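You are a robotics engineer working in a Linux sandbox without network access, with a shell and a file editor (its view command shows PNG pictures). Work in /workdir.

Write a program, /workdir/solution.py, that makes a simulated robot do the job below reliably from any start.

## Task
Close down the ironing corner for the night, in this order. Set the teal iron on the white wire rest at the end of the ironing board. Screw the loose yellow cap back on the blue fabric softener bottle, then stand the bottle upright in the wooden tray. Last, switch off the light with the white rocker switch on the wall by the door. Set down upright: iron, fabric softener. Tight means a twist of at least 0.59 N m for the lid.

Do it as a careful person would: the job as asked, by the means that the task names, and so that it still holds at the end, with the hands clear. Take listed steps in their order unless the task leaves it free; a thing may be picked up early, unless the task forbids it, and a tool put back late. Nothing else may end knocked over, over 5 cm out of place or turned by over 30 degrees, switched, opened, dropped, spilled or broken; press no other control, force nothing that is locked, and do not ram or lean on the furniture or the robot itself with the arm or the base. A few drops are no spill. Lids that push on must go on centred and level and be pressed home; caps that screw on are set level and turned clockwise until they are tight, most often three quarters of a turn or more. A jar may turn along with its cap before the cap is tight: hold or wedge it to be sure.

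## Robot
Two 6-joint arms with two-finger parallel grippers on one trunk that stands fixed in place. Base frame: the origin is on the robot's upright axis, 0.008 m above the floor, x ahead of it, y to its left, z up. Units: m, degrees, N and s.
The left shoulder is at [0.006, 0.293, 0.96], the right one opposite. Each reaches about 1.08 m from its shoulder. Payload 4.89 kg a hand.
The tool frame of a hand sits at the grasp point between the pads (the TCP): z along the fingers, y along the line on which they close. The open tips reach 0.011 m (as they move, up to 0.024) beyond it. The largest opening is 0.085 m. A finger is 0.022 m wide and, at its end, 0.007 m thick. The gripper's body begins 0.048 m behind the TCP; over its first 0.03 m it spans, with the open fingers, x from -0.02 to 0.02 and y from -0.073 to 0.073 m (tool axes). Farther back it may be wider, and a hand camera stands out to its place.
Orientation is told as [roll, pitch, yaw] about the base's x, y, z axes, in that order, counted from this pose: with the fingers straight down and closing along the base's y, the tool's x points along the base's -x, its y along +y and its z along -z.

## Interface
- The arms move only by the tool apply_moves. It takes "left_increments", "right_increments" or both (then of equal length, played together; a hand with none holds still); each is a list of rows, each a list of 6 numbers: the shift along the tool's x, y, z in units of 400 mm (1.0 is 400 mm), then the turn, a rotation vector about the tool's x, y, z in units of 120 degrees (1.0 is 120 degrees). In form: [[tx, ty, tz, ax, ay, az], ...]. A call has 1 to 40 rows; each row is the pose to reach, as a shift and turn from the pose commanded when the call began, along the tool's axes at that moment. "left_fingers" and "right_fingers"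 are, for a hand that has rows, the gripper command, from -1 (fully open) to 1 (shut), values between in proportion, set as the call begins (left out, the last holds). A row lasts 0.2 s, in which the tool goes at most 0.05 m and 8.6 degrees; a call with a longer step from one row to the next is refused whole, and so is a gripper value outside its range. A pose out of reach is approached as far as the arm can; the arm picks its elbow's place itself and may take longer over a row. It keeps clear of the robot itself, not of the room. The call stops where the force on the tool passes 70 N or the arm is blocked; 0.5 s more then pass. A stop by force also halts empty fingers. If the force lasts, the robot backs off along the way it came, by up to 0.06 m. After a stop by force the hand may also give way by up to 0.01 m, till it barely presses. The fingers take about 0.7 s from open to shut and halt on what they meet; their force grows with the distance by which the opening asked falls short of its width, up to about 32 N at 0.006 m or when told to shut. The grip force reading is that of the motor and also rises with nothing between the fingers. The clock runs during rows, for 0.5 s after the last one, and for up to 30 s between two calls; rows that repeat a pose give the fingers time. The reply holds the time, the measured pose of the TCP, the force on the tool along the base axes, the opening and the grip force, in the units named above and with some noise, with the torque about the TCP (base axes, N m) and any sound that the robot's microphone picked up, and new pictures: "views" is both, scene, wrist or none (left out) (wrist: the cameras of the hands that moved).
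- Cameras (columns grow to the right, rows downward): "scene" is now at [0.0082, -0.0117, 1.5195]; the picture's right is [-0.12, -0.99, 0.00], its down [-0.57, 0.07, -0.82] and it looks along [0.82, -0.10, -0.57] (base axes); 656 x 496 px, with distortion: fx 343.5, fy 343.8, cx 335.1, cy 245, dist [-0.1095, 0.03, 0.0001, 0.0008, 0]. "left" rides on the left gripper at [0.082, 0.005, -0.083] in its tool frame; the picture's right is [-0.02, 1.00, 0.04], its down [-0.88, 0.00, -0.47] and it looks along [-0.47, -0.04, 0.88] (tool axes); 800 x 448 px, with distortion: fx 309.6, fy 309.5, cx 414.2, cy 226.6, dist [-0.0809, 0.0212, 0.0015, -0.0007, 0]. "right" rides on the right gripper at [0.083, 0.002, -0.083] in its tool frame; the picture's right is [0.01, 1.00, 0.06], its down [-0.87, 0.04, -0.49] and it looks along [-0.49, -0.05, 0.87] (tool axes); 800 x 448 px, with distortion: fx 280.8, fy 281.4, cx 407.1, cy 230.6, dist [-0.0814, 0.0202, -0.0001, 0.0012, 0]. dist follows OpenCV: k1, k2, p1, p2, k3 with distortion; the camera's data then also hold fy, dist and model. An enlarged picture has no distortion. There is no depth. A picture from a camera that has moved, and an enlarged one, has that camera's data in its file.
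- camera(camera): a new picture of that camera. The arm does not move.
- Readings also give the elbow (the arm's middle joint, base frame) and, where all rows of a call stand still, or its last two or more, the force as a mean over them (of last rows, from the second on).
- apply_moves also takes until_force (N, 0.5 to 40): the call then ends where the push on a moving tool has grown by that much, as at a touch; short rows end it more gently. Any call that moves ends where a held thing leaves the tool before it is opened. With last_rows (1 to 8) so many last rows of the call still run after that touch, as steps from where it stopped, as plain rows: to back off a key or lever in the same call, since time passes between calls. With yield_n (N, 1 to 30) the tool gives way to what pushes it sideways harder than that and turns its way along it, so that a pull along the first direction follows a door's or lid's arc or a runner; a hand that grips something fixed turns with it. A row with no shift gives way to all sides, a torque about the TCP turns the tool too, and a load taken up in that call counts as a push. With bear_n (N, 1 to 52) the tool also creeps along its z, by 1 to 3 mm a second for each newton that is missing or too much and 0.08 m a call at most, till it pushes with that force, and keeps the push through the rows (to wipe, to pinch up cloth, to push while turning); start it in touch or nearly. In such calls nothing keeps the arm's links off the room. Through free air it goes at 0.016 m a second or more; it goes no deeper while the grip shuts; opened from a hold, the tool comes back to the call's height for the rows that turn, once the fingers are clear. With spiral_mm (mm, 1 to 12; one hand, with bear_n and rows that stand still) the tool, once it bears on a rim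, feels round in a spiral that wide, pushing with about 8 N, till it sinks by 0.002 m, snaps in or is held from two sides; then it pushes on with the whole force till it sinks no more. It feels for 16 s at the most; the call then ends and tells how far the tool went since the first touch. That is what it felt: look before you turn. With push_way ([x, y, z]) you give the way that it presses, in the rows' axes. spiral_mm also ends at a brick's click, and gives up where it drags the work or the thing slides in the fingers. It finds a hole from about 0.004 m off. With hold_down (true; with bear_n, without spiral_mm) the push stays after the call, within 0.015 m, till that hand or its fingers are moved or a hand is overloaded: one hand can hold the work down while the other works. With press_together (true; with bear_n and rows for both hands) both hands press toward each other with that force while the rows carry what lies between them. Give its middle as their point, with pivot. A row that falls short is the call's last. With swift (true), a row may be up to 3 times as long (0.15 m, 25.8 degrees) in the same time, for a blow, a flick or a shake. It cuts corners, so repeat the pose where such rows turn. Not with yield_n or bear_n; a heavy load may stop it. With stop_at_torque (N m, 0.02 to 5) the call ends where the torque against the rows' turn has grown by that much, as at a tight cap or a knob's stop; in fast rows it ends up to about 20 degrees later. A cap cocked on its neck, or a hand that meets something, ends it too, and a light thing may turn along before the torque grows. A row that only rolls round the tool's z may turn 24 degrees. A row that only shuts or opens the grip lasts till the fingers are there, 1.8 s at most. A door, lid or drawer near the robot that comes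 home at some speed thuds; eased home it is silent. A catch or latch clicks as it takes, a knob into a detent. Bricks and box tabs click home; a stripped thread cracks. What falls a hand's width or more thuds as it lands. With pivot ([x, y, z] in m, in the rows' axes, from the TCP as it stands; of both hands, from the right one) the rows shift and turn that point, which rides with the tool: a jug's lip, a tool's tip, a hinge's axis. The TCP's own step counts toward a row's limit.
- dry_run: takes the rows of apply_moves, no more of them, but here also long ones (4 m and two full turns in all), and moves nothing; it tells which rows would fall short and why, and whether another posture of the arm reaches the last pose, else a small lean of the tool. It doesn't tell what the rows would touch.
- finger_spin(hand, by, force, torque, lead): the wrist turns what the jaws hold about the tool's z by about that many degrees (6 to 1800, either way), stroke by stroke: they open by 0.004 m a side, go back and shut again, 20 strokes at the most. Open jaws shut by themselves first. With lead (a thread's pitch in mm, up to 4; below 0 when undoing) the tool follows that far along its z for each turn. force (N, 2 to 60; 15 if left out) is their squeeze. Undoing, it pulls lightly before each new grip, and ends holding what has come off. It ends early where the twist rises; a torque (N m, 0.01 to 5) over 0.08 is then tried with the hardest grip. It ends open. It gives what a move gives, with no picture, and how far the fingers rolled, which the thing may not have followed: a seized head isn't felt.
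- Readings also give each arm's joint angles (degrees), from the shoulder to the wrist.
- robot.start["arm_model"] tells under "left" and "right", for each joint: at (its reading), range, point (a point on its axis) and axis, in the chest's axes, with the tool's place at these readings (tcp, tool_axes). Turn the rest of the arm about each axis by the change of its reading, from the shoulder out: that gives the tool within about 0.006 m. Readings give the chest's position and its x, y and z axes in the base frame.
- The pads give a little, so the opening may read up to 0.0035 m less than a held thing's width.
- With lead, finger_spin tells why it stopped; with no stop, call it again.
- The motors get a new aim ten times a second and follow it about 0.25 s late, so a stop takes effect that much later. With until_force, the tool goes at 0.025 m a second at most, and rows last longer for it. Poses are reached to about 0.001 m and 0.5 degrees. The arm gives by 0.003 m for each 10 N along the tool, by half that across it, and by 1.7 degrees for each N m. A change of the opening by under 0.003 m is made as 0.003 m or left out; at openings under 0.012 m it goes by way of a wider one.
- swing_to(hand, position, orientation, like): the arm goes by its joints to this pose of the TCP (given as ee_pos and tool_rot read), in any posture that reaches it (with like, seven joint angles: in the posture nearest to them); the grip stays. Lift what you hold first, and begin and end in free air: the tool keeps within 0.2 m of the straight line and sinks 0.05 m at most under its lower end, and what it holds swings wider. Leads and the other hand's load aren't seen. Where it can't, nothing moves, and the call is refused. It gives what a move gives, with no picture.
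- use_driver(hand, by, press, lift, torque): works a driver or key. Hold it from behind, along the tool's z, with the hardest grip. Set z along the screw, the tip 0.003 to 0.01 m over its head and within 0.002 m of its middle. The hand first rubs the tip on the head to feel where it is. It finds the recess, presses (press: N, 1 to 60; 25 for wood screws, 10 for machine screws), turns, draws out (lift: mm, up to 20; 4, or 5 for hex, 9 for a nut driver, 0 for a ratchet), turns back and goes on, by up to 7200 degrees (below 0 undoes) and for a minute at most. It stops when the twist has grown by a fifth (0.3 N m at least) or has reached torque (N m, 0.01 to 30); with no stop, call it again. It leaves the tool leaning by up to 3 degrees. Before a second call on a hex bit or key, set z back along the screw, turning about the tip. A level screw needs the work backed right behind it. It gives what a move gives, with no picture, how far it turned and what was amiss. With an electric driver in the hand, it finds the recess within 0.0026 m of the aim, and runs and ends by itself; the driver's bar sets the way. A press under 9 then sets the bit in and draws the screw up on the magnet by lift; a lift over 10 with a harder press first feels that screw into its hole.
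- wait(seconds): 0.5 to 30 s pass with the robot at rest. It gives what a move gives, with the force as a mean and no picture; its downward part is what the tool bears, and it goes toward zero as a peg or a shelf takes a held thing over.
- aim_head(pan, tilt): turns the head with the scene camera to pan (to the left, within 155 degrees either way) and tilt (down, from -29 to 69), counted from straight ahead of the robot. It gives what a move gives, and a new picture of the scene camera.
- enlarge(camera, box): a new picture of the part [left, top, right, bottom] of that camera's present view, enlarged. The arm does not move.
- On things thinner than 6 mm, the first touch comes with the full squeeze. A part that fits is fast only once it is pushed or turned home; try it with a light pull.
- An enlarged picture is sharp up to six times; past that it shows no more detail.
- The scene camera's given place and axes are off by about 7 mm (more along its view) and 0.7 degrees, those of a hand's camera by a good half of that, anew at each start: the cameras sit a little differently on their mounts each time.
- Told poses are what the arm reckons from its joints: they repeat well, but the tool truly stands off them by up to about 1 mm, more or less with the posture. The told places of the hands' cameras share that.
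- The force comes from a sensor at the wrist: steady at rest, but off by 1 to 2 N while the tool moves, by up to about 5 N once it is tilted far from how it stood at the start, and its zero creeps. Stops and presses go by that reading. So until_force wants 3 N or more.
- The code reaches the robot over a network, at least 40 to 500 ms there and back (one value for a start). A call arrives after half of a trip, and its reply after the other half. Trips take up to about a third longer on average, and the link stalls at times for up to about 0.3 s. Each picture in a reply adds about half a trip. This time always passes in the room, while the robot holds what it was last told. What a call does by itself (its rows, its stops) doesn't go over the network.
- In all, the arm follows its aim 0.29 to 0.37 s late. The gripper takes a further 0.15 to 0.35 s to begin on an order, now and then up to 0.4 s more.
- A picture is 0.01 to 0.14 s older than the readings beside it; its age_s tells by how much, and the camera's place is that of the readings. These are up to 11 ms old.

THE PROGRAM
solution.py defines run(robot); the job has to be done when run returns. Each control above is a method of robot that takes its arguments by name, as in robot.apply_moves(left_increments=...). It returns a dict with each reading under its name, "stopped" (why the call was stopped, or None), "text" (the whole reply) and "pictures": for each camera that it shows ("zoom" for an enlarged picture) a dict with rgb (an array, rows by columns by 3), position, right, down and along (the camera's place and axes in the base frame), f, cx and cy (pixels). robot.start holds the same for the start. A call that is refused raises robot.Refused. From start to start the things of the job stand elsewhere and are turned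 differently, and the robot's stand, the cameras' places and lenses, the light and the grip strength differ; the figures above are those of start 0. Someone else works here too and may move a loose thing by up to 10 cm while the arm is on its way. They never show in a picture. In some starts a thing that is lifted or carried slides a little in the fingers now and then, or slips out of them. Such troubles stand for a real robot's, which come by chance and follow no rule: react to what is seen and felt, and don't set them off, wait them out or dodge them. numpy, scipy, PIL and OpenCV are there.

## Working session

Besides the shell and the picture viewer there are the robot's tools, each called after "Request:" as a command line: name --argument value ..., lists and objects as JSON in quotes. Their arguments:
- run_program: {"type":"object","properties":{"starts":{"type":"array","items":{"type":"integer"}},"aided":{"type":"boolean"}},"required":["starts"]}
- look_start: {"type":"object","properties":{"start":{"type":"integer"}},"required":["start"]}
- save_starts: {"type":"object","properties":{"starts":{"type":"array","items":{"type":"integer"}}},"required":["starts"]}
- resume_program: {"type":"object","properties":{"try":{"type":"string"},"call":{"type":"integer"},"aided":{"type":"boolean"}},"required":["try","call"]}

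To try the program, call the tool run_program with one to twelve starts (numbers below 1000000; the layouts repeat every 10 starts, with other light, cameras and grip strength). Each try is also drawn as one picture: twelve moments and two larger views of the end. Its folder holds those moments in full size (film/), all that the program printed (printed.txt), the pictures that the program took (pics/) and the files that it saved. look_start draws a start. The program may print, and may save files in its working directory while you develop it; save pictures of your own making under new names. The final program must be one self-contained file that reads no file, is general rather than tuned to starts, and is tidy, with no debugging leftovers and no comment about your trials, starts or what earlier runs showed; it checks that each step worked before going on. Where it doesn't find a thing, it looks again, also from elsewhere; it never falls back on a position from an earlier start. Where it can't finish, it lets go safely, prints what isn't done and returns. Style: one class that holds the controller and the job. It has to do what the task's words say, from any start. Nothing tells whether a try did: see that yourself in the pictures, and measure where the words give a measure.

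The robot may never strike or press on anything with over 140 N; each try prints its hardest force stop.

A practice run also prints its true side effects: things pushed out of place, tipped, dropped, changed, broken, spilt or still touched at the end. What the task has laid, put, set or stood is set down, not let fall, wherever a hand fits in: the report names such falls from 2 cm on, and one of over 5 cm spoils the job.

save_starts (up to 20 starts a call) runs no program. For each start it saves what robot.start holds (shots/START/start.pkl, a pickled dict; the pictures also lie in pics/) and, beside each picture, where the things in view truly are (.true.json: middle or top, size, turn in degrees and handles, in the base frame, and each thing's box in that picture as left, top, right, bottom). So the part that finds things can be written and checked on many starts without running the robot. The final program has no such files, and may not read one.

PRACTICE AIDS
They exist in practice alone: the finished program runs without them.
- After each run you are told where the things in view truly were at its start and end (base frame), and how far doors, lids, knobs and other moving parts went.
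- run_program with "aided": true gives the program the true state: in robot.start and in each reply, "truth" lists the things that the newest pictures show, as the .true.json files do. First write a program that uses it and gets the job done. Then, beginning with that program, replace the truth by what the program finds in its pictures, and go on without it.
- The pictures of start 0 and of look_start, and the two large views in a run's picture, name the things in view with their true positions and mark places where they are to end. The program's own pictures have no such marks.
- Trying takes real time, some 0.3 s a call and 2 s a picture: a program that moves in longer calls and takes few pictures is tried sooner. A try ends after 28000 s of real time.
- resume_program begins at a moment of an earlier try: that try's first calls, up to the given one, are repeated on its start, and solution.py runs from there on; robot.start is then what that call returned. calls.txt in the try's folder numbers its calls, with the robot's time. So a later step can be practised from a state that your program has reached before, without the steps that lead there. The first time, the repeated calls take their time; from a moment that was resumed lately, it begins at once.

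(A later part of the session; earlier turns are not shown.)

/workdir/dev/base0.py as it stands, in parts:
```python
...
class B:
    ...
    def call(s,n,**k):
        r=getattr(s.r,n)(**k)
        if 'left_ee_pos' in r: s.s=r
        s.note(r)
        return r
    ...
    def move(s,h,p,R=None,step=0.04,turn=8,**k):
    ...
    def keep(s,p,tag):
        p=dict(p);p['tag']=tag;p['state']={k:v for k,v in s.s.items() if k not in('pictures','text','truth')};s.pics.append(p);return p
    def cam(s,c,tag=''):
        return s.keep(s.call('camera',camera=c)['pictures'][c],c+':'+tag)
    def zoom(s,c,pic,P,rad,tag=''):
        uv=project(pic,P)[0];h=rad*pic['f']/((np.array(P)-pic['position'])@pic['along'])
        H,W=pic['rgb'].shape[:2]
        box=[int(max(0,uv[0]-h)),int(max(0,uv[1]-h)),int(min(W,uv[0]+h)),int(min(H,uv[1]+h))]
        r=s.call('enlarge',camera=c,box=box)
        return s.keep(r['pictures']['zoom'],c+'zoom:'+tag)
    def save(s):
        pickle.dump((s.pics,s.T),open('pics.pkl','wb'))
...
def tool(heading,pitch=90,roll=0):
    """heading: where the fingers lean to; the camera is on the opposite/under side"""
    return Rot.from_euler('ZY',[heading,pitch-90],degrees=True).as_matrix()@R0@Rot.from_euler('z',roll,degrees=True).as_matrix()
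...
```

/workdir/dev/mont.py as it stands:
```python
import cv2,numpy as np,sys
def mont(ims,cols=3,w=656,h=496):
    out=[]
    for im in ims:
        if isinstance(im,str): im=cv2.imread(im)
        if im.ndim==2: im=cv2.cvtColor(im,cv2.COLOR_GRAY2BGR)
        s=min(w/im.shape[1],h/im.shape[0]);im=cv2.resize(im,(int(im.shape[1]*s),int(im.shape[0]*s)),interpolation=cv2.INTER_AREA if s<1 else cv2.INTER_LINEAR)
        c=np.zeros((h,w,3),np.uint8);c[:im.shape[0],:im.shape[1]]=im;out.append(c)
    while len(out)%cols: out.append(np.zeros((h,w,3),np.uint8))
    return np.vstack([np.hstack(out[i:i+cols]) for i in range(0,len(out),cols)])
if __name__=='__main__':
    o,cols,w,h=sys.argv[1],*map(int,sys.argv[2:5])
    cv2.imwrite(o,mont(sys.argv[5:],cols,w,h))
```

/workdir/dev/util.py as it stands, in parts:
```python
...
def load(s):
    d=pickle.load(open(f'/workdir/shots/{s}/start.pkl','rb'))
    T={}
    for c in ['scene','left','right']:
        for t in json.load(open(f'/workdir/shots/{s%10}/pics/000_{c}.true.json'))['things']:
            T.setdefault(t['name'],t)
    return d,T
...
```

Request:
resume_program --try "003_start2" --call 63 --aided true

```text
start 2: the program ran to its end; ended at 78 s after 21 calls; force stops 0; side effects: none; picture: runs/009_start2/film.png
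truly, at the start (base frame, m): iron middle [0.524, 0.119, 0.955], turned -57.0 degrees; ironing board iron rest top [0.461, -0.038, 0.861], turned 48.0 degrees; fabric softener middle [0.707, 0.156, 1.011], turned -75.0 degrees; guest amenity tray top [0.842, 0.442, 0.886], turned -18.0 degrees; laundry light switch middle [0.663, -0.382, 1.201], turned to 12.0 degrees (shut -12.0, open 12.0); iron heat dial middle [0.532, 0.107, 0.959], turned to 0.0 degrees (shut 0.0, open 270.0)
truly, at the end (base frame, m): iron middle [0.457, -0.042, 0.937], turned -42.0 degrees; fabric softener middle [0.707, 0.156, 1.011], turned -75.0 degrees; guest amenity tray top [0.842, 0.442, 0.886], turned -18.0 degrees; laundry light switch middle [0.663, -0.382, 1.2], turned to -12.0 degrees (shut -12.0, open 12.0); iron heat dial middle [0.468, -0.052, 0.94], turned to 0.0 degrees (shut 0.0, open 270.0); laundry door knob middle [0.492, -0.633, 0.93], turned to -0.0 degrees (shut 0.0, open 50.0)
truly, parts that move: laundry light switch turns from -12 (shut) to 12 (open) degrees: 12 at the start, -12 to 12 on the way, -12 at the end; iron heat dial turns from 0 (shut) to 270 (open) degrees: 0 at the start, 0 to 0 on the way, 0 at the end; laundry door knob turns from 0 (shut) to 50 (open) degrees: -0 at the start, -0 to -0 on the way, -0 at the end
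[ 22.3289  -2.181    0.     116.1596 156.871  144.7708  41.3243] [  8.8553   4.8525   0.     110.9238 169.3242 134.6594  27.4385]
before 68.5 [0.6223, -0.3451, 1.1911] [0.1, -65.1, -42.2] F [-1.8, 2.1, 3.0] M [0.13, 0.23, -0.06] w 0.0 27.9  
0.014 70.9 [0.6349, -0.3554, 1.1911] [0.2, -65.1, -42.2] F [-1.6, 2.5, 2.5] M [0.07, 0.19, -0.1] w 0.0 28.1  
0.012 71.9 [0.6357, -0.3567, 1.191] [0.2, -65.1, -42.2] F [-1.4, 2.4, 2.4] M [0.08, 0.2, -0.1] w 0.0 28.3  
0.01 72.8 [0.6376, -0.3588, 1.1911] [0.2, -65.1, -42.2] F [-1.8, 2.0, 2.9] M [0.14, 0.22, -0.05] w 0.0 28.1  
0.008 73.7 [0.6392, -0.3598, 1.1911] [0.2, -65.1, -42.2] F [-1.0, 2.2, 2.2] M [0.06, 0.21, -0.12] w 0.0 28.0  
0.006 74.5 [0.6393, -0.36, 1.1911] [0.2, -65.1, -42.2] F [-4.2, 4.4, 2.5] M [0.09, 0.22, -0.09] w 0.0 25.2  
0.004 75.6 [0.6409, -0.3613, 1.1902] [0.2, -65.0, -42.1] F [-3.1, 4.4, 2.2] M [0.06, 0.23, -0.15] w 0.0 25.2  
0.002 76.5 [0.6428, -0.3627, 1.1905] [0.2, -65.0, -42.1] F [-2.8, 4.7, 2.9] M [0.14, 0.29, -0.12] w 0.0 24.5  {'heard': 'click'}
{'name': 'laundry light switch', 'centre': [0.663, -0.382, 1.2], 'handles': [[0.66, -0.379, 1.199]], 'moves': 'turns', 'axis': [0.67, 0.74, 0.0], 'pivot': [0.665, -0.383, 1.2], 'now': -12.0, 'shut_open': [-12.0, 12.0]}
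scene: 134.35597278225808
scenezoom: 160.39080669193146
right: 158.5868870907738
right: 152.5628199404762
rightzoom: 139.6224488467262
right: 150.6941713169643
right: 0.3826971726190476
rightzoom: 0.3622944568452381
scene: 0.7345194482690794
```

```bash
cd /workdir; R=$(ls -d runs/* | tail -1); cut -c1-200 $R/printed.txt | head -5; python3 dev/mont.py v/a.png 3 500 300 $(ls $R/pics/*.png | tail -9)
```

```text
[ 22.3289  -2.181    0.     116.1596 156.871  144.7708  41.3243] [  8.8553   4.8525   0.     110.9238 169.3242 134.6594  27.4385]
before 68.5 [0.6223, -0.3451, 1.1911] [0.1, -65.1, -42.2] F [-1.8, 2.1, 3.0] M [0.13, 0.23, -0.06] w 0.0 27.9  
0.014 70.9 [0.6349, -0.3554, 1.1911] [0.2, -65.1, -42.2] F [-1.6, 2.5, 2.5] M [0.07, 0.19, -0.1] w 0.0 28.1  
0.012 71.9 [0.6357, -0.3567, 1.191] [0.2, -65.1, -42.2] F [-1.4, 2.4, 2.4] M [0.08, 0.2, -0.1] w 0.0 28.3  
0.01 72.8 [0.6376, -0.3588, 1.1911] [0.2, -65.1, -42.2] F [-1.8, 2.0, 2.9] M [0.14, 0.22, -0.05] w 0.0 28.1  
```

View /workdir/v/a.png

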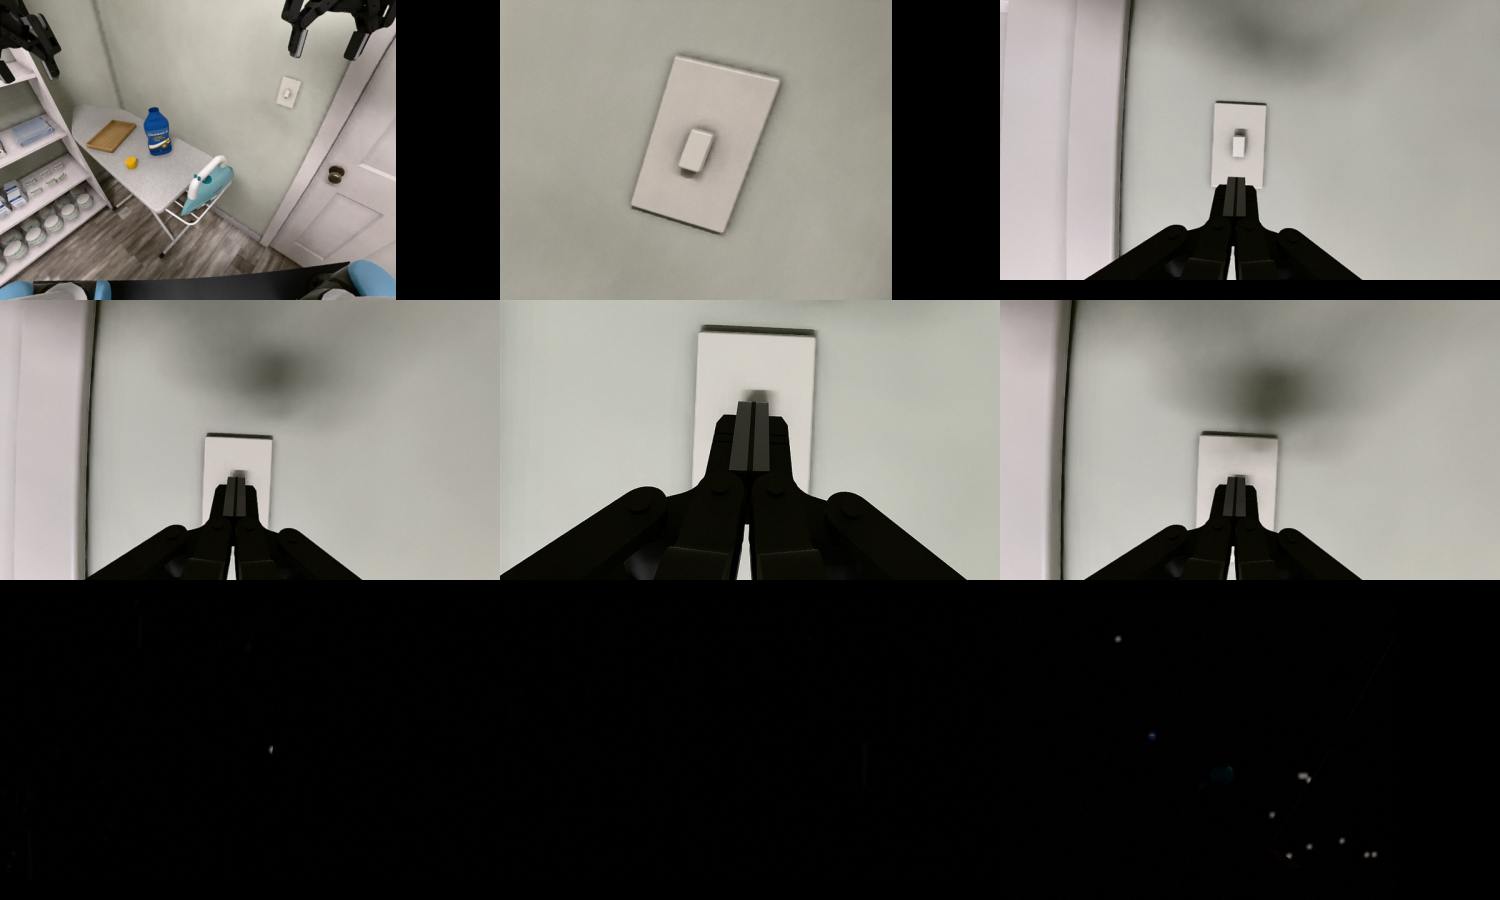

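```bash
cd /workdir; cat dev/base0.py > solution.py; cat >> solution.py <<'E'
def run(robot):
    b=B(robot);T=b.T
    for c,p in robot.start['pictures'].items(): b.keep(p,c+':start')
    def view(h,p,H,P,zoom=False):
        b.move(h,p,tool(H,P));b.call('wait',seconds=0.5);b.cam(h,'survey')
        if zoom: b.keep(b.call('enlarge',camera=h,box=[180,20,620,266])['pictures']['zoom'],h+'zoom:survey')
    view('left',[0.42,0.25,1.30],-70,85,True)
    view('right',[0.36,-0.16,1.31],45,80)
    view('right',[0.33,-0.22,1.46],-35,70)
    view('left',[0.48,0.12,1.28],60,80,True)
    view('left',[0.50,0.28,1.28],-10,60,True)
    view('left',[0.33,0.32,1.45],0,90)
    sc=b.keep(b.call('aim_head',pan=0,tilt=40)['pictures']['scene'],'scene:survey')
    b.zoom('scene',sc,T['iron']['centre'],0.25,'iron')
    b.zoom('scene',sc,(np.array(T['fabric softener']['centre'])+T['guest amenity tray'].get('top',T['guest amenity tray'].get('centre')))/2,0.3,'bottle')
    sw=T['laundry light switch'];pv=np.array(sw['pivot']);a=sw['axis'];Y=np.degrees(np.arctan2(a[1],a[0]));n=np.array([-a[1],a[0],0])
    b.zoom('scene',sc,pv,0.15,'switch')
    b.move('right',pv+n*0.13+[0,0,0.05],tool(Y-90,25));b.call('wait',seconds=0.5);p=b.cam('right','switch');b.zoom('right',p,pv,0.1,'switch')
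    b.save()
E
```

```text
(no output)
```

Request:
run_program --starts '[0,1,2,3,4,5,6,7,8,9,10,11]' --aided true

```text
start 0: the program ran to its end; ended at 28 s after 29 calls; force stops 0; side effects: none; picture: runs/010_start0/film.png
truly, at the start (base frame, m): iron middle [0.698, -0.072, 0.947], turned -40.0 degrees; ironing board iron rest top [0.532, -0.136, 0.853], turned 46.0 degrees; fabric softener middle [0.863, 0.174, 1.003], turned 129.0 degrees; guest amenity tray top [0.949, 0.38, 0.878], turned -80.0 degrees; laundry light switch middle [0.615, -0.386, 1.193], turned to 12.0 degrees (shut -12.0, open 12.0)
truly, at the end (base frame, m): iron middle [0.698, -0.072, 0.947], turned -40.0 degrees; ironing board iron rest top [0.532, -0.136, 0.853], turned 46.0 degrees; fabric softener middle [0.863, 0.174, 1.003], turned 129.0 degrees; guest amenity tray top [0.949, 0.38, 0.878], turned -80.0 degrees; laundry light switch middle [0.615, -0.386, 1.193], turned to 12.0 degrees (shut -12.0, open 12.0); iron heat dial middle [0.709, -0.081, 0.951], turned to 0.0 degrees (shut 0.0, open 270.0)
truly, parts that move: laundry light switch turns from -12 (shut) to 12 (open) degrees: 12 at the start, 12 to 12 on the way, 12 at the end; iron heat dial turns from 0 (shut) to 270 (open) degrees: 0 at the start, 0 to 0 on the way, 0 at the end

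start 1: the program ran to its end; ended at 37 s after 29 calls; force stops 0; side effects: none; picture: runs/010_start1/film.png
truly, at the start (base frame, m): iron middle [0.498, 0.057, 0.959], turned 125.0 degrees; ironing board iron rest top [0.457, -0.053, 0.864], turned 50.0 degrees; fabric softener middle [0.747, 0.155, 1.015], turned -140.0 degrees; guest amenity tray top [0.871, 0.388, 0.889], turned -87.0 degrees; laundry light switch middle [0.654, -0.28, 1.205], turned to 12.0 degrees (shut -12.0, open 12.0); iron heat dial middle [0.489, 0.069, 0.962], turned to 0.0 degrees (shut 0.0, open 270.0)
truly, at the end (base frame, m): iron middle [0.498, 0.057, 0.959], turned 125.0 degrees; ironing board iron rest top [0.457, -0.053, 0.864], turned 50.0 degrees; fabric softener middle [0.747, 0.155, 1.015], turned -140.0 degrees; guest amenity tray top [0.871, 0.388, 0.889], turned -87.0 degrees; laundry light switch middle [0.654, -0.28, 1.205], turned to 12.0 degrees (shut -12.0, open 12.0); iron heat dial middle [0.489, 0.069, 0.962], turned to 0.0 degrees (shut 0.0, open 270.0)
truly, parts that move: laundry light switch turns from -12 (shut) to 12 (open) degrees: 12 at the start, 12 to 12 on the way, 12 at the end; iron heat dial turns from 0 (shut) to 270 (open) degrees: 0 at the start, 0 to 0 on the way, 0 at the end

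start 2: the program ran to its end; ended at 29 s after 29 calls; force stops 0; side effects: none; picture: runs/010_start2/film.png
truly, at the start (base frame, m): iron middle [0.524, 0.119, 0.955], turned -57.0 degrees; ironing board iron rest top [0.461, -0.038, 0.861], turned 48.0 degrees; fabric softener middle [0.707, 0.156, 1.011], turned -75.0 degrees; guest amenity tray top [0.842, 0.442, 0.886], turned -18.0 degrees; laundry light switch middle [0.663, -0.382, 1.201], turned to 12.0 degrees (shut -12.0, open 12.0); iron heat dial middle [0.532, 0.107, 0.959], turned to 0.0 degrees (shut 0.0, open 270.0)
truly, at the end (base frame, m): iron middle [0.524, 0.119, 0.955], turned -57.0 degrees; ironing board iron rest top [0.461, -0.038, 0.861], turned 48.0 degrees; fabric softener middle [0.707, 0.156, 1.011], turned -75.0 degrees; guest amenity tray top [0.842, 0.442, 0.886], turned -18.0 degrees; laundry light switch middle [0.663, -0.382, 1.201], turned to 12.0 degrees (shut -12.0, open 12.0)
truly, parts that move: laundry light switch turns from -12 (shut) to 12 (open) degrees: 12 at the start, 12 to 12 on the way, 12 at the end; iron heat dial turns from 0 (shut) to 270 (open) degrees: 0 at the start, 0 to 0 on the way, 0 at the end

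start 3: the program ran to its end; ended at 31 s after 29 calls; force stops 0; side effects: none; picture: runs/010_start3/film.png
truly, at the start (base frame, m): iron middle [0.539, -0.089, 0.96], turned 134.0 degrees; ironing board iron rest top [0.453, -0.193, 0.866], turned 39.0 degrees; fabric softener middle [0.719, 0.009, 1.016], turned -138.0 degrees; guest amenity tray top [0.859, 0.22, 0.891], turned -55.0 degrees; laundry light switch middle [0.585, -0.469, 1.206], turned to 12.0 degrees (shut -12.0, open 12.0)
truly, at the end (base frame, m): iron middle [0.539, -0.089, 0.96], turned 134.0 degrees; ironing board iron rest top [0.453, -0.193, 0.866], turned 39.0 degrees; fabric softener middle [0.719, 0.009, 1.016], turned -138.0 degrees; guest amenity tray top [0.859, 0.22, 0.891], turned -55.0 degrees; laundry light switch middle [0.585, -0.469, 1.206], turned to 12.0 degrees (shut -12.0, open 12.0); iron heat dial middle [0.529, -0.079, 0.964], turned to 0.0 degrees (shut 0.0, open 270.0)
truly, parts that move: laundry light switch turns from -12 (shut) to 12 (open) degrees: 12 at the start, 12 to 12 on the way, 12 at the end; iron heat dial turns from 0 (shut) to 270 (open) degrees: 0 at the start, 0 to 0 on the way, 0 at the end

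start 4: the program ran to its end; ended at 41 s after 29 calls; force stops 0; side effects: none; picture: runs/010_start4/film.png
truly, at the start (base frame, m): iron middle [0.754, 0.028, 0.947], turned -146.0 degrees; ironing board iron rest top [0.541, -0.058, 0.853], turned 50.0 degrees; fabric softener middle [0.761, 0.4, 1.003], turned 7.0 degrees; guest amenity tray top [0.946, 0.3, 0.878], turned 58.0 degrees; laundry light switch middle [0.655, -0.387, 1.193], turned to 12.0 degrees (shut -12.0, open 12.0)
truly, at the end (base frame, m): iron middle [0.754, 0.028, 0.947], turned -146.0 degrees; ironing board iron rest top [0.541, -0.058, 0.853], turned 50.0 degrees; fabric softener middle [0.761, 0.4, 1.003], turned 7.0 degrees; guest amenity tray top [0.946, 0.3, 0.878], turned 58.0 degrees; laundry light switch middle [0.655, -0.387, 1.193], turned to 12.0 degrees (shut -12.0, open 12.0)
truly, parts that move: laundry light switch turns from -12 (shut) to 12 (open) degrees: 12 at the start, 12 to 12 on the way, 12 at the end; iron heat dial turns from 0 (shut) to 270 (open) degrees: 0 at the start, 0 to 0 on the way, 0 at the end

start 5: the program ran to its end; ended at 36 s after 29 calls; force stops 0; side effects: none; picture: runs/010_start5/film.png
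truly, at the start (base frame, m): iron middle [0.583, -0.01, 0.95], turned -36.0 degrees; ironing board iron rest top [0.482, -0.126, 0.856], turned 43.0 degrees; fabric softener middle [0.799, -0.041, 1.006], turned 38.0 degrees; guest amenity tray top [0.961, 0.38, 0.881], turned -21.0 degrees; laundry light switch middle [0.667, -0.36, 1.196], turned to 12.0 degrees (shut -12.0, open 12.0)
truly, at the end (base frame, m): iron middle [0.583, -0.01, 0.95], turned -36.0 degrees; ironing board iron rest top [0.482, -0.126, 0.856], turned 43.0 degrees; fabric softener middle [0.799, -0.041, 1.006], turned 38.0 degrees; guest amenity tray top [0.961, 0.38, 0.881], turned -21.0 degrees; laundry light switch middle [0.667, -0.36, 1.196], turned to 12.0 degrees (shut -12.0, open 12.0); iron heat dial middle [0.595, -0.018, 0.954], turned to 0.0 degrees (shut 0.0, open 270.0)
truly, parts that move: laundry light switch turns from -12 (shut) to 12 (open) degrees: 12 at the start, 12 to 12 on the way, 12 at the end; iron heat dial turns from 0 (shut) to 270 (open) degrees: 0 at the start, 0 to 0 on the way, 0 at the end

start 6: the program ran to its end; ended at 41 s after 29 calls; force stops 0; side effects: none; picture: runs/010_start6/film.png
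truly, at the start (base frame, m): iron middle [0.613, -0.069, 0.964], turned -37.0 degrees; ironing board iron rest top [0.484, -0.181, 0.87], turned 39.0 degrees; fabric softener middle [0.738, 0.008, 1.02], turned -16.0 degrees; guest amenity tray top [0.863, 0.212, 0.894], turned -111.0 degrees; laundry light switch middle [0.644, -0.435, 1.21], turned to 12.0 degrees (shut -12.0, open 12.0)
truly, at the end (base frame, m): iron middle [0.613, -0.069, 0.964], turned -37.0 degrees; ironing board iron rest top [0.484, -0.181, 0.87], turned 39.0 degrees; fabric softener middle [0.738, 0.008, 1.02], turned -16.0 degrees; guest amenity tray top [0.863, 0.212, 0.894], turned -111.0 degrees; laundry light switch middle [0.644, -0.435, 1.21], turned to 12.0 degrees (shut -12.0, open 12.0); iron heat dial middle [0.625, -0.078, 0.968], turned to 0.0 degrees (shut 0.0, open 270.0)
truly, parts that move: laundry light switch turns from -12 (shut) to 12 (open) degrees: 12 at the start, 12 to 12 on the way, 12 at the end; iron heat dial turns from 0 (shut) to 270 (open) degrees: 0 at the start, 0 to 0 on the way, 0 at the end

start 7: the program ran to its end; ended at 32 s after 29 calls; force stops 0; side effects: none; picture: runs/010_start7/film.png
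truly, at the start (base frame, m): iron middle [0.695, 0.196, 0.957], turned -41.0 degrees; ironing board iron rest top [0.576, 0.057, 0.863], turned 51.0 degrees; fabric softener middle [0.805, 0.251, 1.013], turned 130.0 degrees; guest amenity tray top [1.007, 0.489, 0.888], turned -130.0 degrees; laundry light switch middle [0.671, -0.297, 1.203], turned to 12.0 degrees (shut -12.0, open 12.0)
truly, at the end (base frame, m): iron middle [0.695, 0.196, 0.957], turned -41.0 degrees; ironing board iron rest top [0.576, 0.057, 0.863], turned 51.0 degrees; fabric softener middle [0.805, 0.251, 1.013], turned 130.0 degrees; guest amenity tray top [1.007, 0.489, 0.888], turned -130.0 degrees; laundry light switch middle [0.671, -0.297, 1.203], turned to 12.0 degrees (shut -12.0, open 12.0)
truly, parts that move: laundry light switch turns from -12 (shut) to 12 (open) degrees: 12 at the start, 12 to 12 on the way, 12 at the end; iron heat dial turns from 0 (shut) to 270 (open) degrees: 0 at the start, 0 to 0 on the way, 0 at the end

start 8: the program ran to its end; ended at 34 s after 29 calls; force stops 0; side effects: none; picture: runs/010_start8/film.png
truly, at the start (base frame, m): iron middle [0.612, 0.003, 0.955], turned 93.0 degrees; ironing board iron rest top [0.459, -0.072, 0.86], turned 41.0 degrees; fabric softener middle [0.818, 0.186, 1.011], turned -32.0 degrees; guest amenity tray top [0.963, 0.447, 0.885], turned -150.0 degrees; laundry light switch middle [0.583, -0.402, 1.201], turned to 12.0 degrees (shut -12.0, open 12.0)
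truly, at the end (base frame, m): iron middle [0.612, 0.003, 0.955], turned 93.0 degrees; ironing board iron rest top [0.459, -0.072, 0.86], turned 41.0 degrees; fabric softener middle [0.818, 0.186, 1.011], turned -32.0 degrees; guest amenity tray top [0.963, 0.447, 0.885], turned -150.0 degrees; laundry light switch middle [0.583, -0.402, 1.201], turned to 12.0 degrees (shut -12.0, open 12.0)
truly, parts that move: laundry light switch turns from -12 (shut) to 12 (open) degrees: 12 at the start, 12 to 12 on the way, 12 at the end; iron heat dial turns from 0 (shut) to 270 (open) degrees: 0 at the start, 0 to 0 on the way, 0 at the end

start 9: the program ran to its end; ended at 29 s after 29 calls; force stops 0; side effects: none; picture: runs/010_start9/film.png
truly, at the start (base frame, m): iron middle [0.579, -0.009, 0.96], turned -61.0 degrees; ironing board iron rest top [0.432, -0.124, 0.865], turned 40.0 degrees; fabric softener middle [0.719, 0.032, 1.015], turned -34.0 degrees; guest amenity tray top [0.943, 0.169, 0.89], turned 144.0 degrees; laundry light switch middle [0.59, -0.38, 1.205], turned to 12.0 degrees (shut -12.0, open 12.0)
truly, at the end (base frame, m): iron middle [0.579, -0.009, 0.96], turned -61.0 degrees; ironing board iron rest top [0.432, -0.124, 0.865], turned 40.0 degrees; fabric softener middle [0.719, 0.032, 1.015], turned -34.0 degrees; guest amenity tray top [0.943, 0.169, 0.89], turned 144.0 degrees; laundry light switch middle [0.59, -0.38, 1.205], turned to 12.0 degrees (shut -12.0, open 12.0); iron heat dial middle [0.587, -0.022, 0.963], turned to 0.0 degrees (shut 0.0, open 270.0)
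truly, parts that move: laundry light switch turns from -12 (shut) to 12 (open) degrees: 12 at the start, 12 to 12 on the way, 12 at the end; iron heat dial turns from 0 (shut) to 270 (open) degrees: 0 at the start, 0 to 0 on the way, 0 at the end

start 10: the program ran to its end; ended at 32 s after 29 calls; force stops 0; side effects: none; picture: runs/010_start10/film.png
truly, at the start (base frame, m): iron middle [0.698, -0.072, 0.947], turned -40.0 degrees; ironing board iron rest top [0.532, -0.136, 0.853], turned 46.0 degrees; fabric softener middle [0.863, 0.174, 1.003], turned 129.0 degrees; guest amenity tray top [0.949, 0.38, 0.878], turned -80.0 degrees; laundry light switch middle [0.615, -0.386, 1.193], turned to 12.0 degrees (shut -12.0, open 12.0)
truly, at the end (base frame, m): iron middle [0.698, -0.072, 0.947], turned -40.0 degrees; ironing board iron rest top [0.532, -0.136, 0.853], turned 46.0 degrees; fabric softener middle [0.863, 0.174, 1.003], turned 129.0 degrees; guest amenity tray top [0.949, 0.38, 0.878], turned -80.0 degrees; laundry light switch middle [0.615, -0.386, 1.193], turned to 12.0 degrees (shut -12.0, open 12.0); iron heat dial middle [0.709, -0.081, 0.951], turned to 0.0 degrees (shut 0.0, open 270.0)
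truly, parts that move: laundry light switch turns from -12 (shut) to 12 (open) degrees: 12 at the start, 12 to 12 on the way, 12 at the end; iron heat dial turns from 0 (shut) to 270 (open) degrees: 0 at the start, 0 to 0 on the way, 0 at the end

start 11: the program ran to its end; ended at 31 s after 29 calls; force stops 0; side effects: none; picture: runs/010_start11/film.png
truly, at the start (base frame, m): iron middle [0.498, 0.057, 0.959], turned 125.0 degrees; ironing board iron rest top [0.457, -0.053, 0.864], turned 50.0 degrees; fabric softener middle [0.747, 0.155, 1.015], turned -140.0 degrees; guest amenity tray top [0.871, 0.388, 0.889], turned -87.0 degrees; laundry light switch middle [0.654, -0.28, 1.205], turned to 12.0 degrees (shut -12.0, open 12.0); iron heat dial middle [0.489, 0.069, 0.962], turned to 0.0 degrees (shut 0.0, open 270.0)
truly, at the end (base frame, m): iron middle [0.498, 0.057, 0.959], turned 125.0 degrees; ironing board iron rest top [0.457, -0.053, 0.864], turned 50.0 degrees; fabric softener middle [0.747, 0.155, 1.015], turned -140.0 degrees; guest amenity tray top [0.871, 0.388, 0.889], turned -87.0 degrees; laundry light switch middle [0.654, -0.28, 1.205], turned to 12.0 degrees (shut -12.0, open 12.0); iron heat dial middle [0.489, 0.069, 0.962], turned to 0.0 degrees (shut 0.0, open 270.0)
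truly, parts that move: laundry light switch turns from -12 (shut) to 12 (open) degrees: 12 at the start, 12 to 12 on the way, 12 at the end; iron heat dial turns from 0 (shut) to 270 (open) degrees: 0 at the start, 0 to 0 on the way, 0 at the end
```

```bash
cd /workdir; mkdir -p parts; cat > parts/1_geometry.py <<'E'


# ---------------------------------------------------------------- poses (4 x 4 matrices)

def pose(position=(0, 0, 0), axes="Z", *angles):
    """Pose at a position, turned by angles (degrees) about its own axes in turn."""
    matrix = np.eye(4)
    matrix[:3, 3] = position
    if angles:
        matrix[:3, :3] = Rotation.from_euler(axes, np.squeeze(angles), degrees=True).as_matrix()
    return matrix


def twist(vector):
    """Pose from a shift and a rotation vector (radians)."""
    matrix = pose(vector[:3])
    matrix[:3, :3] = cv2.Rodrigues(np.array(vector[3:6], float))[0]
    return matrix


def hand_pose(position, heading, pitch=90.0, lean=0.0):
    """Tool pose with the fingers pitch degrees below the level, toward the heading.

    The camera is on the side away from the heading; lean tilts the hand sideways.
    """
    return pose(position, "ZXY", heading, lean, pitch + 90)


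def shifted(poses, shift):
    moved = np.array(poses)
    moved[..., :3, 3] += shift
    return moved


def apply(poses, points):
    """Points of a frame (or of a stack of frames), seen from outside it."""
    turned = np.asarray(points, float) @ np.swapaxes(poses[..., :3, :3], -1, -2)
    return turned + (poses[..., None, :3, 3] if np.ndim(points) > 1 else poses[..., :3, 3])


def unit(vectors):
    return vectors / np.maximum(norm(vectors, axis=-1, keepdims=True), 1e-12)


def yaw_of(matrix):
    return np.degrees(np.arctan2(matrix[1, 0], matrix[0, 0]))


def tilt_of(matrix):
    return np.degrees(np.arccos(np.clip(matrix[2, 2], -1, 1)))


def gap(first, second):
    """Distance (m) and angle (degrees) between two poses."""
    cosine = (np.sum(first[:3, :3] * second[:3, :3]) - 1) / 2
    return norm(first[:3, 3] - second[:3, 3]), np.degrees(np.arccos(np.clip(cosine, -1, 1)))


def between(first, second, shares):
    """Poses at these shares of the straight way from one pose to another."""
    shares = np.asarray(shares, float)[:, None]
    turn = Rotation.from_matrix(first[:3, :3].T @ second[:3, :3]).as_rotvec()
    poses = np.tile(first, (len(shares), 1, 1))
    poses[:, :3, :3] = first[:3, :3] @ Rotation.from_rotvec(shares * turn).as_matrix()
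    poses[:, :3, 3] += shares * (second[:3, 3] - first[:3, 3])
    return poses


def polyline(corners, step=0.02, turn=6.0, eased=False):
    """Poses along straight legs from the first corner (left out) through the others."""
    legs = []
    for first, second in zip(corners, corners[1:]):
        distance, angle = gap(first, second)
        count = max(1, int(np.ceil(max(distance / step, angle / turn) * (1.5 if eased else 1))))
        shares = np.arange(1, count + 1) / count
        legs.append(between(first, second, shares ** 2 * (3 - 2 * shares) if eased else shares))
    return np.concatenate(legs)


def box_distance(points, low, high):
    """Signed distance from a box that is square to the axes."""
    outside = np.maximum(np.subtract(low, points), np.subtract(points, high))
    return norm(np.maximum(outside, 0), axis=-1) + np.minimum(outside.max(axis=-1), 0)
E
cat > parts/3_camera.py <<'E'


# ---------------------------------------------------------------- pictures

def make_view(camera, picture):
    """A picture with its lens and its camera's pose (right, down, along)."""
    told = pose(picture["position"])
    axes = np.column_stack([picture["right"], picture["down"], picture["along"]])
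    told[:3, :3] = Rotation.from_matrix(axes).as_matrix()
    return {
        "camera": camera,
        "rgb": np.ascontiguousarray(picture["rgb"], np.uint8),
        "focal": np.array([picture["f"], picture.get("fy", picture["f"])], float),
        "centre": np.array([picture["cx"], picture["cy"]]) - 0.5,
        "dist": np.array(picture.get("dist", np.zeros(5)), float),
        "told": told,
        "pose": told,
    }


def project(view, points):
    """Pixels and depths of points; points beside or behind the camera fall far outside."""
    local = (points - view["pose"][:3, 3]) @ view["pose"][:3, :3]
    depth = np.maximum(local[..., 2], 1e-3)
    x, y = local[..., 0] / depth, local[..., 1] / depth
    k1, k2, p1, p2, k3 = view["dist"]
    x, y = np.clip(x, -4, 4), np.clip(y, -4, 4)
    square = x * x + y * y
    radial = 1 + square * (k1 + square * (k2 + square * k3))
    bent = np.stack([x * radial + 2 * p1 * x * y + p2 * (square + 2 * x * x),
                     y * radial + 2 * p2 * x * y + p1 * (square + 2 * y * y)], axis=-1)
    return bent * view["focal"] + view["centre"], depth


def sight_lines(view, pixels):
    """Unit directions of pixels in the camera's own axes."""
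    flat = (np.reshape(pixels, (-1, 1, 2)) - view["centre"]) / view["focal"]
    flat = cv2.undistortPointsIter(flat, np.eye(3), view["dist"], None, None, (cv2.TERM_CRITERIA_COUNT, 20, 0))
    return unit(np.column_stack([flat[:, 0], np.ones(len(flat))]))


def at_height(view, pixels, height):
    """Where the pixels' lines of sight meet a level plane."""
    lines, eye = sight_lines(view, pixels) @ view["pose"][:3, :3].T, view["pose"][:3, 3]
    return eye + lines * ((height - eye[2]) / np.minimum(lines[:, 2:], -1e-3))


def in_frame(view, pixels, border=2):
    rows, columns = view["rgb"].shape[:2]
    return np.all((pixels >= border) & (pixels < [columns - 1 - border, rows - 1 - border]), axis=-1)


def sample(image, pixels):
    """A one-channel image's values at pixels of any array shape."""
    flat = np.reshape(pixels, (-1, 2))
    values = ndimage.map_coordinates(image, flat.T[::-1], order=1, mode="nearest", output=np.float32)
    return values.reshape(np.shape(pixels)[:-1])


def log_grey(view):
    return np.log(cv2.cvtColor(view["rgb"], cv2.COLOR_RGB2GRAY).astype(np.float32) + 10)


def flatten(view, frame, across, along):
    """Log brightness on a grid in the frame's x-y plane, and where the view covers it."""
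    grid = np.stack(np.meshgrid(across, along, [0.0]), axis=-1)[:, :, 0]
    pixels, _ = project(view, apply(frame, grid))
    return sample(log_grey(view), pixels), in_frame(view, pixels)


def match_features(views):
    """For pairs of views, the lines of sight of the features that both show."""
    sift = cv2.SIFT_create(1200, contrastThreshold=0.012)
    found = []
    for view in views:
        keys, looks = sift.detectAndCompute(cv2.cvtColor(view["rgb"], cv2.COLOR_RGB2GRAY), None)
        if len(keys) > 10:
            lines = sight_lines(view, np.array([key.pt for key in keys]) - 0.25)
            found.append((view, lines, np.sqrt(looks / np.maximum(looks.sum(1, keepdims=True), 1))))
    pairs = []
    for (one, lines1, looks1), (other, lines2, looks2) in itertools.combinations(found, 2):
        base = other["told"][:3, 3] - one["told"][:3, 3]
        if norm(base) < 0.08:
            continue
        base = unit(base)
        rays1, rays2 = lines1 @ one["told"][:3, :3].T, lines2 @ other["told"][:3, :3].T
        alike = looks1 @ looks2.T
        alike[np.abs(unit(np.cross(base, rays1)) @ rays2.T) > 0.06] = 0
        alike[(rays1 @ base)[:, None] < rays2 @ base] = 0
        best = alike.argmax(axis=1)
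        second, first = np.partition(alike, -2, axis=1)[:, -2:].T
        sure = (alike.argmax(axis=0)[best] == np.arange(len(best))) & (1 - first < 0.5 * (1 - second))
        if sure.sum() >= 8:
            pairs.append(((one, lines1[sure]), (other, lines2[best[sure]])))
    return pairs


def calibrate(views):
    """Corrections of the cameras' mounts that make the views agree with each other."""
    pairs = match_features(views)
    spread = np.array([[shift] * 3 + [np.radians(turn)] * 3 for shift, turn in MOUNT_SPREAD.values()])

    def mounts(values):
        return dict(zip(MOUNT_SPREAD, map(twist, values.reshape(-1, 6) * spread)))

    def misses(values):
        mount, result = mounts(values), [0.5 * values]
        for (one, lines1), (other, lines2) in pairs:
            first, second = one["told"] @ mount[one["camera"]], other["told"] @ mount[other["camera"]]
            base = second[:3, 3] - first[:3, 3]
            rays = lines2 @ second[:3, :3].T
            plane1, plane2 = np.cross(base, lines1 @ first[:3, :3].T), np.cross(base, rays)
            noise = 0.4 * np.hypot(norm(plane1, axis=1) / min(other["focal"][0], 600),
                                   norm(plane2, axis=1) / min(one["focal"][0], 600))
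            result.append(np.sum(plane1 * rays, axis=1) / noise)
        return np.concatenate(result)

    values = np.zeros(spread.size)
    for scale in (10, 3, 1):
        values = least_squares(misses, values, loss="cauchy", f_scale=scale, max_nfev=15).x
    return mounts(values)
E
cat > parts/0_head.py <<'E'
import itertools

import cv2
import numpy as np
from numpy.linalg import inv, norm
from scipy import ndimage
from scipy.optimize import least_squares
from scipy.spatial import ConvexHull, cKDTree
from scipy.spatial.transform import Rotation

UP = np.array([0.0, 0.0, 1.0])
MOUNT_SPREAD = {"left": (0.004, 0.4), "right": (0.004, 0.4), "scene": (0.007, 0.7)}
E
cat > dev/data.py <<'E'
import glob,pickle,json,time,sys
sys.path.insert(0,'/workdir/dev')
from mont import mont
exec(''.join(open(f).read() for f in sorted(glob.glob('/workdir/parts/[0-8]*.py'))))
np.set_printoptions(precision=2,suppress=True,linewidth=200)
def truth(s):
    T={}
    for c in ['scene','left','right']:
        for t in json.load(open(f'/workdir/shots/{s%10}/pics/000_{c}.true.json'))['things']:
            T.setdefault(t['name'],t)
    return T
def views_of(run,cal=True):
    P,T=pickle.load(open(f'/workdir/runs/{run}/pics.pkl','rb'))
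    V=[]
    for p in P:
        v=make_view([c for c in MOUNT_SPREAD if p['tag'].startswith(c)][0],p);v['tag']=p['tag'];v['state']=p['state'];V.append(v)
    if cal:
        M=pickle.load(open('/workdir/dev/mounts.pkl','rb'))[int(run.split('start')[1])]
        for v in V: v['pose']=v['told']@M[v['camera']]
    return V
def true_board(T):
    r=T['ironing board iron rest'];a=T['laundry light switch']['axis']
    return pose(np.array(r['top'])+[0,0,0.019],'Z',(r['yaw']+np.degrees(np.arctan2(a[1],a[0])))/2)
def true_pose(t): return pose(t['centre'][:2]+[t['foot_top_z'][0]],'Z',t['yaw'])
def m6(M): return np.r_[M[:3,3]*1000,Rotation.from_matrix(M[:3,:3]).as_rotvec(degrees=True)]
E
python3 - <<'E'
exec(open('dev/data.py').read())
M={}
for s in range(12):
    V=views_of(f'010_start{s}',False);t=time.time()
    M[s]=calibrate(V[:-2])
    print(s,round(time.time()-t,1),*[m6(m) for m in M[s].values()])
pickle.dump(M,open('dev/mounts.pkl','wb'))
print([(i,v['tag']) for i,v in enumerate(V)])
V=views_of('003_start2',False)
print(*[m6(m) for m in calibrate(V[:15]+V[23:]).values()])
V=views_of('010_start7',False)
cv2.imwrite('v/a.png',mont([v['rgb'][...,::-1] for v in V[3:]],4,400,250))
E
```

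```text
0 6.0 [-1.17 -1.24 -3.58 -0.07  0.22  0.13] [-3.31 -2.8  -0.83 -0.05  0.02 -0.13] [ 0.84  2.04 -1.85 -0.1   0.05  0.79]
1 5.8 [ 2.08  0.96  9.24  0.48 -0.22  0.29] [-3.42  0.08 -7.53 -0.06 -0.07  0.22] [11.46 -0.13 -5.84 -0.27  0.05  0.65]
2 6.0 [-1.13  4.84  3.12 -0.05 -0.04  0.41] [ 0.57  3.76 -2.06  0.05 -0.09 -0.29] [-6.14 -0.02  4.24 -0.27  0.28 -0.19]
3 6.0 [ 0.26  0.09 -0.64  0.12 -0.15 -0.06] [ 0.95  3.04  5.04 -0.62 -0.33 -0.04] [-4.74 -2.73  1.74  0.29 -0.07 -0.07]
4 5.7 [-1.95 -0.94 -7.96 -0.19 -0.08  0.13] [-0.36 -6.2  -0.78 -0.11 -0.26 -0.05] [-3.51  5.73 -3.14 -0.02  0.57 -0.07]
5 6.4 [-1.32  1.46  7.89 -0.1   0.37 -0.09] [ -0.45   2.9  -15.97   0.61  -0.05   0.15] [-2.05  4.36 -5.81  0.79  0.06  0.24]
6 6.6 [-1.27 -1.49 -0.04 -0.31  0.02 -0.44] [-0.19  3.25 -0.69 -0.06  0.13  0.  ] [-2.26 -8.71  0.66  0.13 -0.24  0.74]
7 5.9 [-1.37 -0.16 -2.05  0.04  0.04 -0.06] [-0.92 -3.31 -5.67 -0.07 -0.11 -0.44] [-1.08 -5.01 14.06  0.81 -0.75  0.14]
8 6.0 [ 0.32 -0.18  7.75  0.15 -0.08 -0.02] [-1.53  0.62 -6.03  0.21 -0.04 -0.52] [-4.56 -3.44 14.26  0.01 -0.28 -0.13]
9 6.4 [ 5.58  0.87  4.24 -0.03 -0.13 -0.16] [-0.67  2.01 -8.23  0.19  0.09 -0.02] [ 0.2  -4.38  5.34  0.17  0.35  0.35]
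10 6.9 [ 1.38  3.07  3.22  0.07  0.22 -0.36] [ 2.89 -0.09  1.06 -0.14  0.21 -0.07] [-3.22  2.56  4.55 -0.36  0.44 -0.12]
11 6.0 [ 0.18  3.01  3.18  0.17 -0.3   0.03] [-0.64  1.95 -1.63 -0.26  0.09 -0.41] [ 2.27  0.38 12.41  0.08  0.09  0.11]
[(0, 'scene:start'), (1, 'right:start'), (2, 'left:start'), (3, 'left:survey'), (4, 'leftzoom:survey'), (5, 'right:survey'), (6, 'right:survey'), (7, 'left:survey'), (8, 'leftzoom:survey'), (9, 'left:survey'), (10, 'leftzoom:survey'), (11, 'left:survey'), (12, 'scene:survey'), (13, 'scenezoom:iron'), (14, 'scenezoom:bottle'), (15, 'scenezoom:switch'), (16, 'right:switch'), (17, 'rightzoom:switch')]
[-1.83  5.46  2.4   0.07  0.04  0.41] [-0. -0.  0.  0.  0.  0.] [-4.4  -1.1   3.22 -0.39  0.19 -0.24]
```

View /workdir/v/a.png

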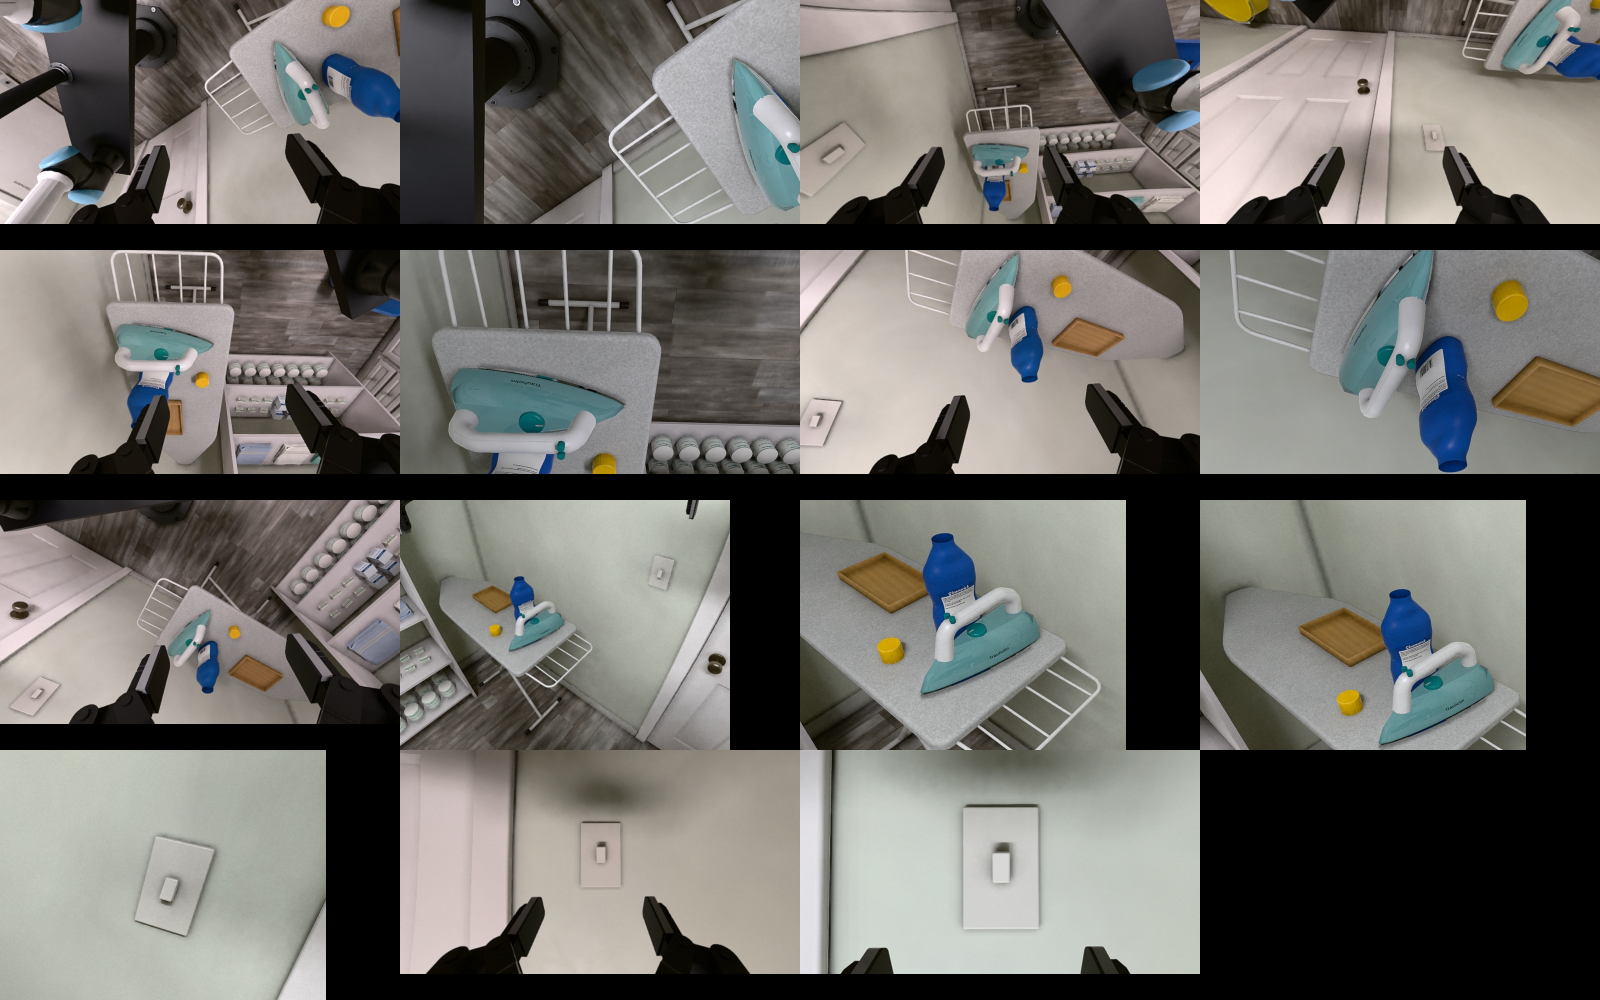

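```bash
cd /workdir; python3 - <<'E'
exec(open('dev/data.py').read())
def rect(v,F,xs,ys):
    g=np.stack(np.meshgrid(xs,ys,[0.]),-1)[:,:,0];uv,_=project(v,apply(F,g))
    return cv2.remap(v['rgb'],uv.astype(np.float32),None,cv2.INTER_LINEAR).astype(float),in_frame(v,uv)
def grid(im,xs,ys,st):
    im=np.clip(im,0,255).astype(np.uint8)[...,::-1].copy()
    for x in np.arange(np.ceil(xs[0]/st),xs[-1]/st)*st:
        i=int(round((x-xs[0])/(xs[1]-xs[0])));cv2.putText(im,f'{x*1000:.0f}',(i,10),0,0.3,(0,0,255))
        for y in np.arange(np.ceil(ys[0]/st),ys[-1]/st)*st:
            j=int(round((y-ys[0])/(ys[1]-ys[0])));im[j,i]=(0,0,255);cv2.putText(im,f'{y*1000:.0f}',(0,j),0,0.3,(0,0,255))
    return im
xs=np.arange(-0.09,0.1,0.0006);ys=np.arange(-0.21,0.21,0.0006);a=0;w=0
sx=np.arange(-0.06,0.06,0.00025);sy=np.arange(-0.0875,0.0875,0.00025)[:len(ys)];b=0
cols={}
for s in range(12):
    V=views_of(f'010_start{s}');T=truth(s);B=true_board(T)
    for v in V[2:14]:
        im,m=rect(v,B@pose((0,0,-0.022)),xs,ys);a=a+im*m[...,None];w=w+m
    sw=T['laundry light switch']
    b=b+rect(V[17],pose(sw['pivot'],'ZX',yaw_of(B),-90),sx,sy)[0]/12
    for i in (0,2,5,9,10,14):
        v=V[i];rgb=cv2.blur(v['rgb'],(3,3)).astype(float)
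        def col(P):
            uv,_=project(v,np.array(P));uv=uv[in_frame(v,uv)].round().astype(int)
            return np.median(rgb[uv[:,1],uv[:,0]],0) if len(uv) else np.full(3,np.nan)
        g=col(apply(B,[[x,y,0] for x in np.arange(0.08,0.9,0.03) for y in np.arange(-0.17,0.171,0.02)]))
        t=np.array(T['guest amenity tray']['top'])
        for n,P in dict(tray=[t+[x,y,0] for x in(-.04,0,.04) for y in(-.04,0,.04)],iron=apply(true_pose(T['iron']),[[x,y,0.04] for x in(-.05,0,.05,.1) for y in(-.03,0,.03)]),bottle=apply(true_pose(T['fabric softener']),[[0,0,z] for z in(.17,.19,.21)]),wall=apply(B,[[0,-.3,0.1],[0.1,-.3,0.2]]),floor=apply(B,[[0.1,.3,-.88],[0.3,.3,-.88],[0.2,.4,-.88]])).items():
            cols.setdefault(n,[]).append(col(P)/g)
        cols.setdefault('board',[]).append(g/255)
cv2.imwrite('v/a.png',np.hstack([grid(a/np.maximum(w,1)[...,None],xs,ys,0.02),grid((b-140)*2.5+80,sx,sy,0.01)]))
for n,c in cols.items():
    c=np.array(c);c=c[np.isfinite(c).all(1)];h=cv2.cvtColor(c[None].astype(np.float32),cv2.COLOR_RGB2HSV)[0]
    print(n,np.median(c,0),*np.percentile(h,[2,10,50,90,98],axis=0).T)
E
```

```text
tray [1.   0.78 0.48] [ 31.76  32.65  35.23  39.   143.11] [0.46 0.47 0.53 0.58 0.75] [0.87 0.91 1.   1.08 1.14]
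iron [0.73 0.99 1.02] [142.18 178.38 187.56 193.91 197.82] [0.04 0.11 0.31 0.36 0.4 ] [0.8  0.91 1.03 1.15 1.22]
bottle [0.13 0.48 0.98] [208.05 212.2  215.61 219.91 223.06] [0.39 0.62 0.86 0.92 0.96] [0.43 0.8  0.98 1.2  1.3 ]
wall [1.19 1.2  1.15] [ 42.23  53.61  79.37 118.35 147.69] [0.01 0.02 0.04 0.07 0.09] [0.65 0.75 1.2  1.3  1.34]
floor [0.52 0.47 0.41] [ 10.62  21.92  35.59 168.56 228.32] [0.07 0.1  0.21 0.32 0.36] [0.38 0.46 0.52 0.63 0.69]
board [0.58 0.56 0.54] [  0.    18.48  52.11 282.57 351.87] [0.02 0.04 0.09 0.15 0.17] [0.49 0.52 0.59 0.65 0.75]
```

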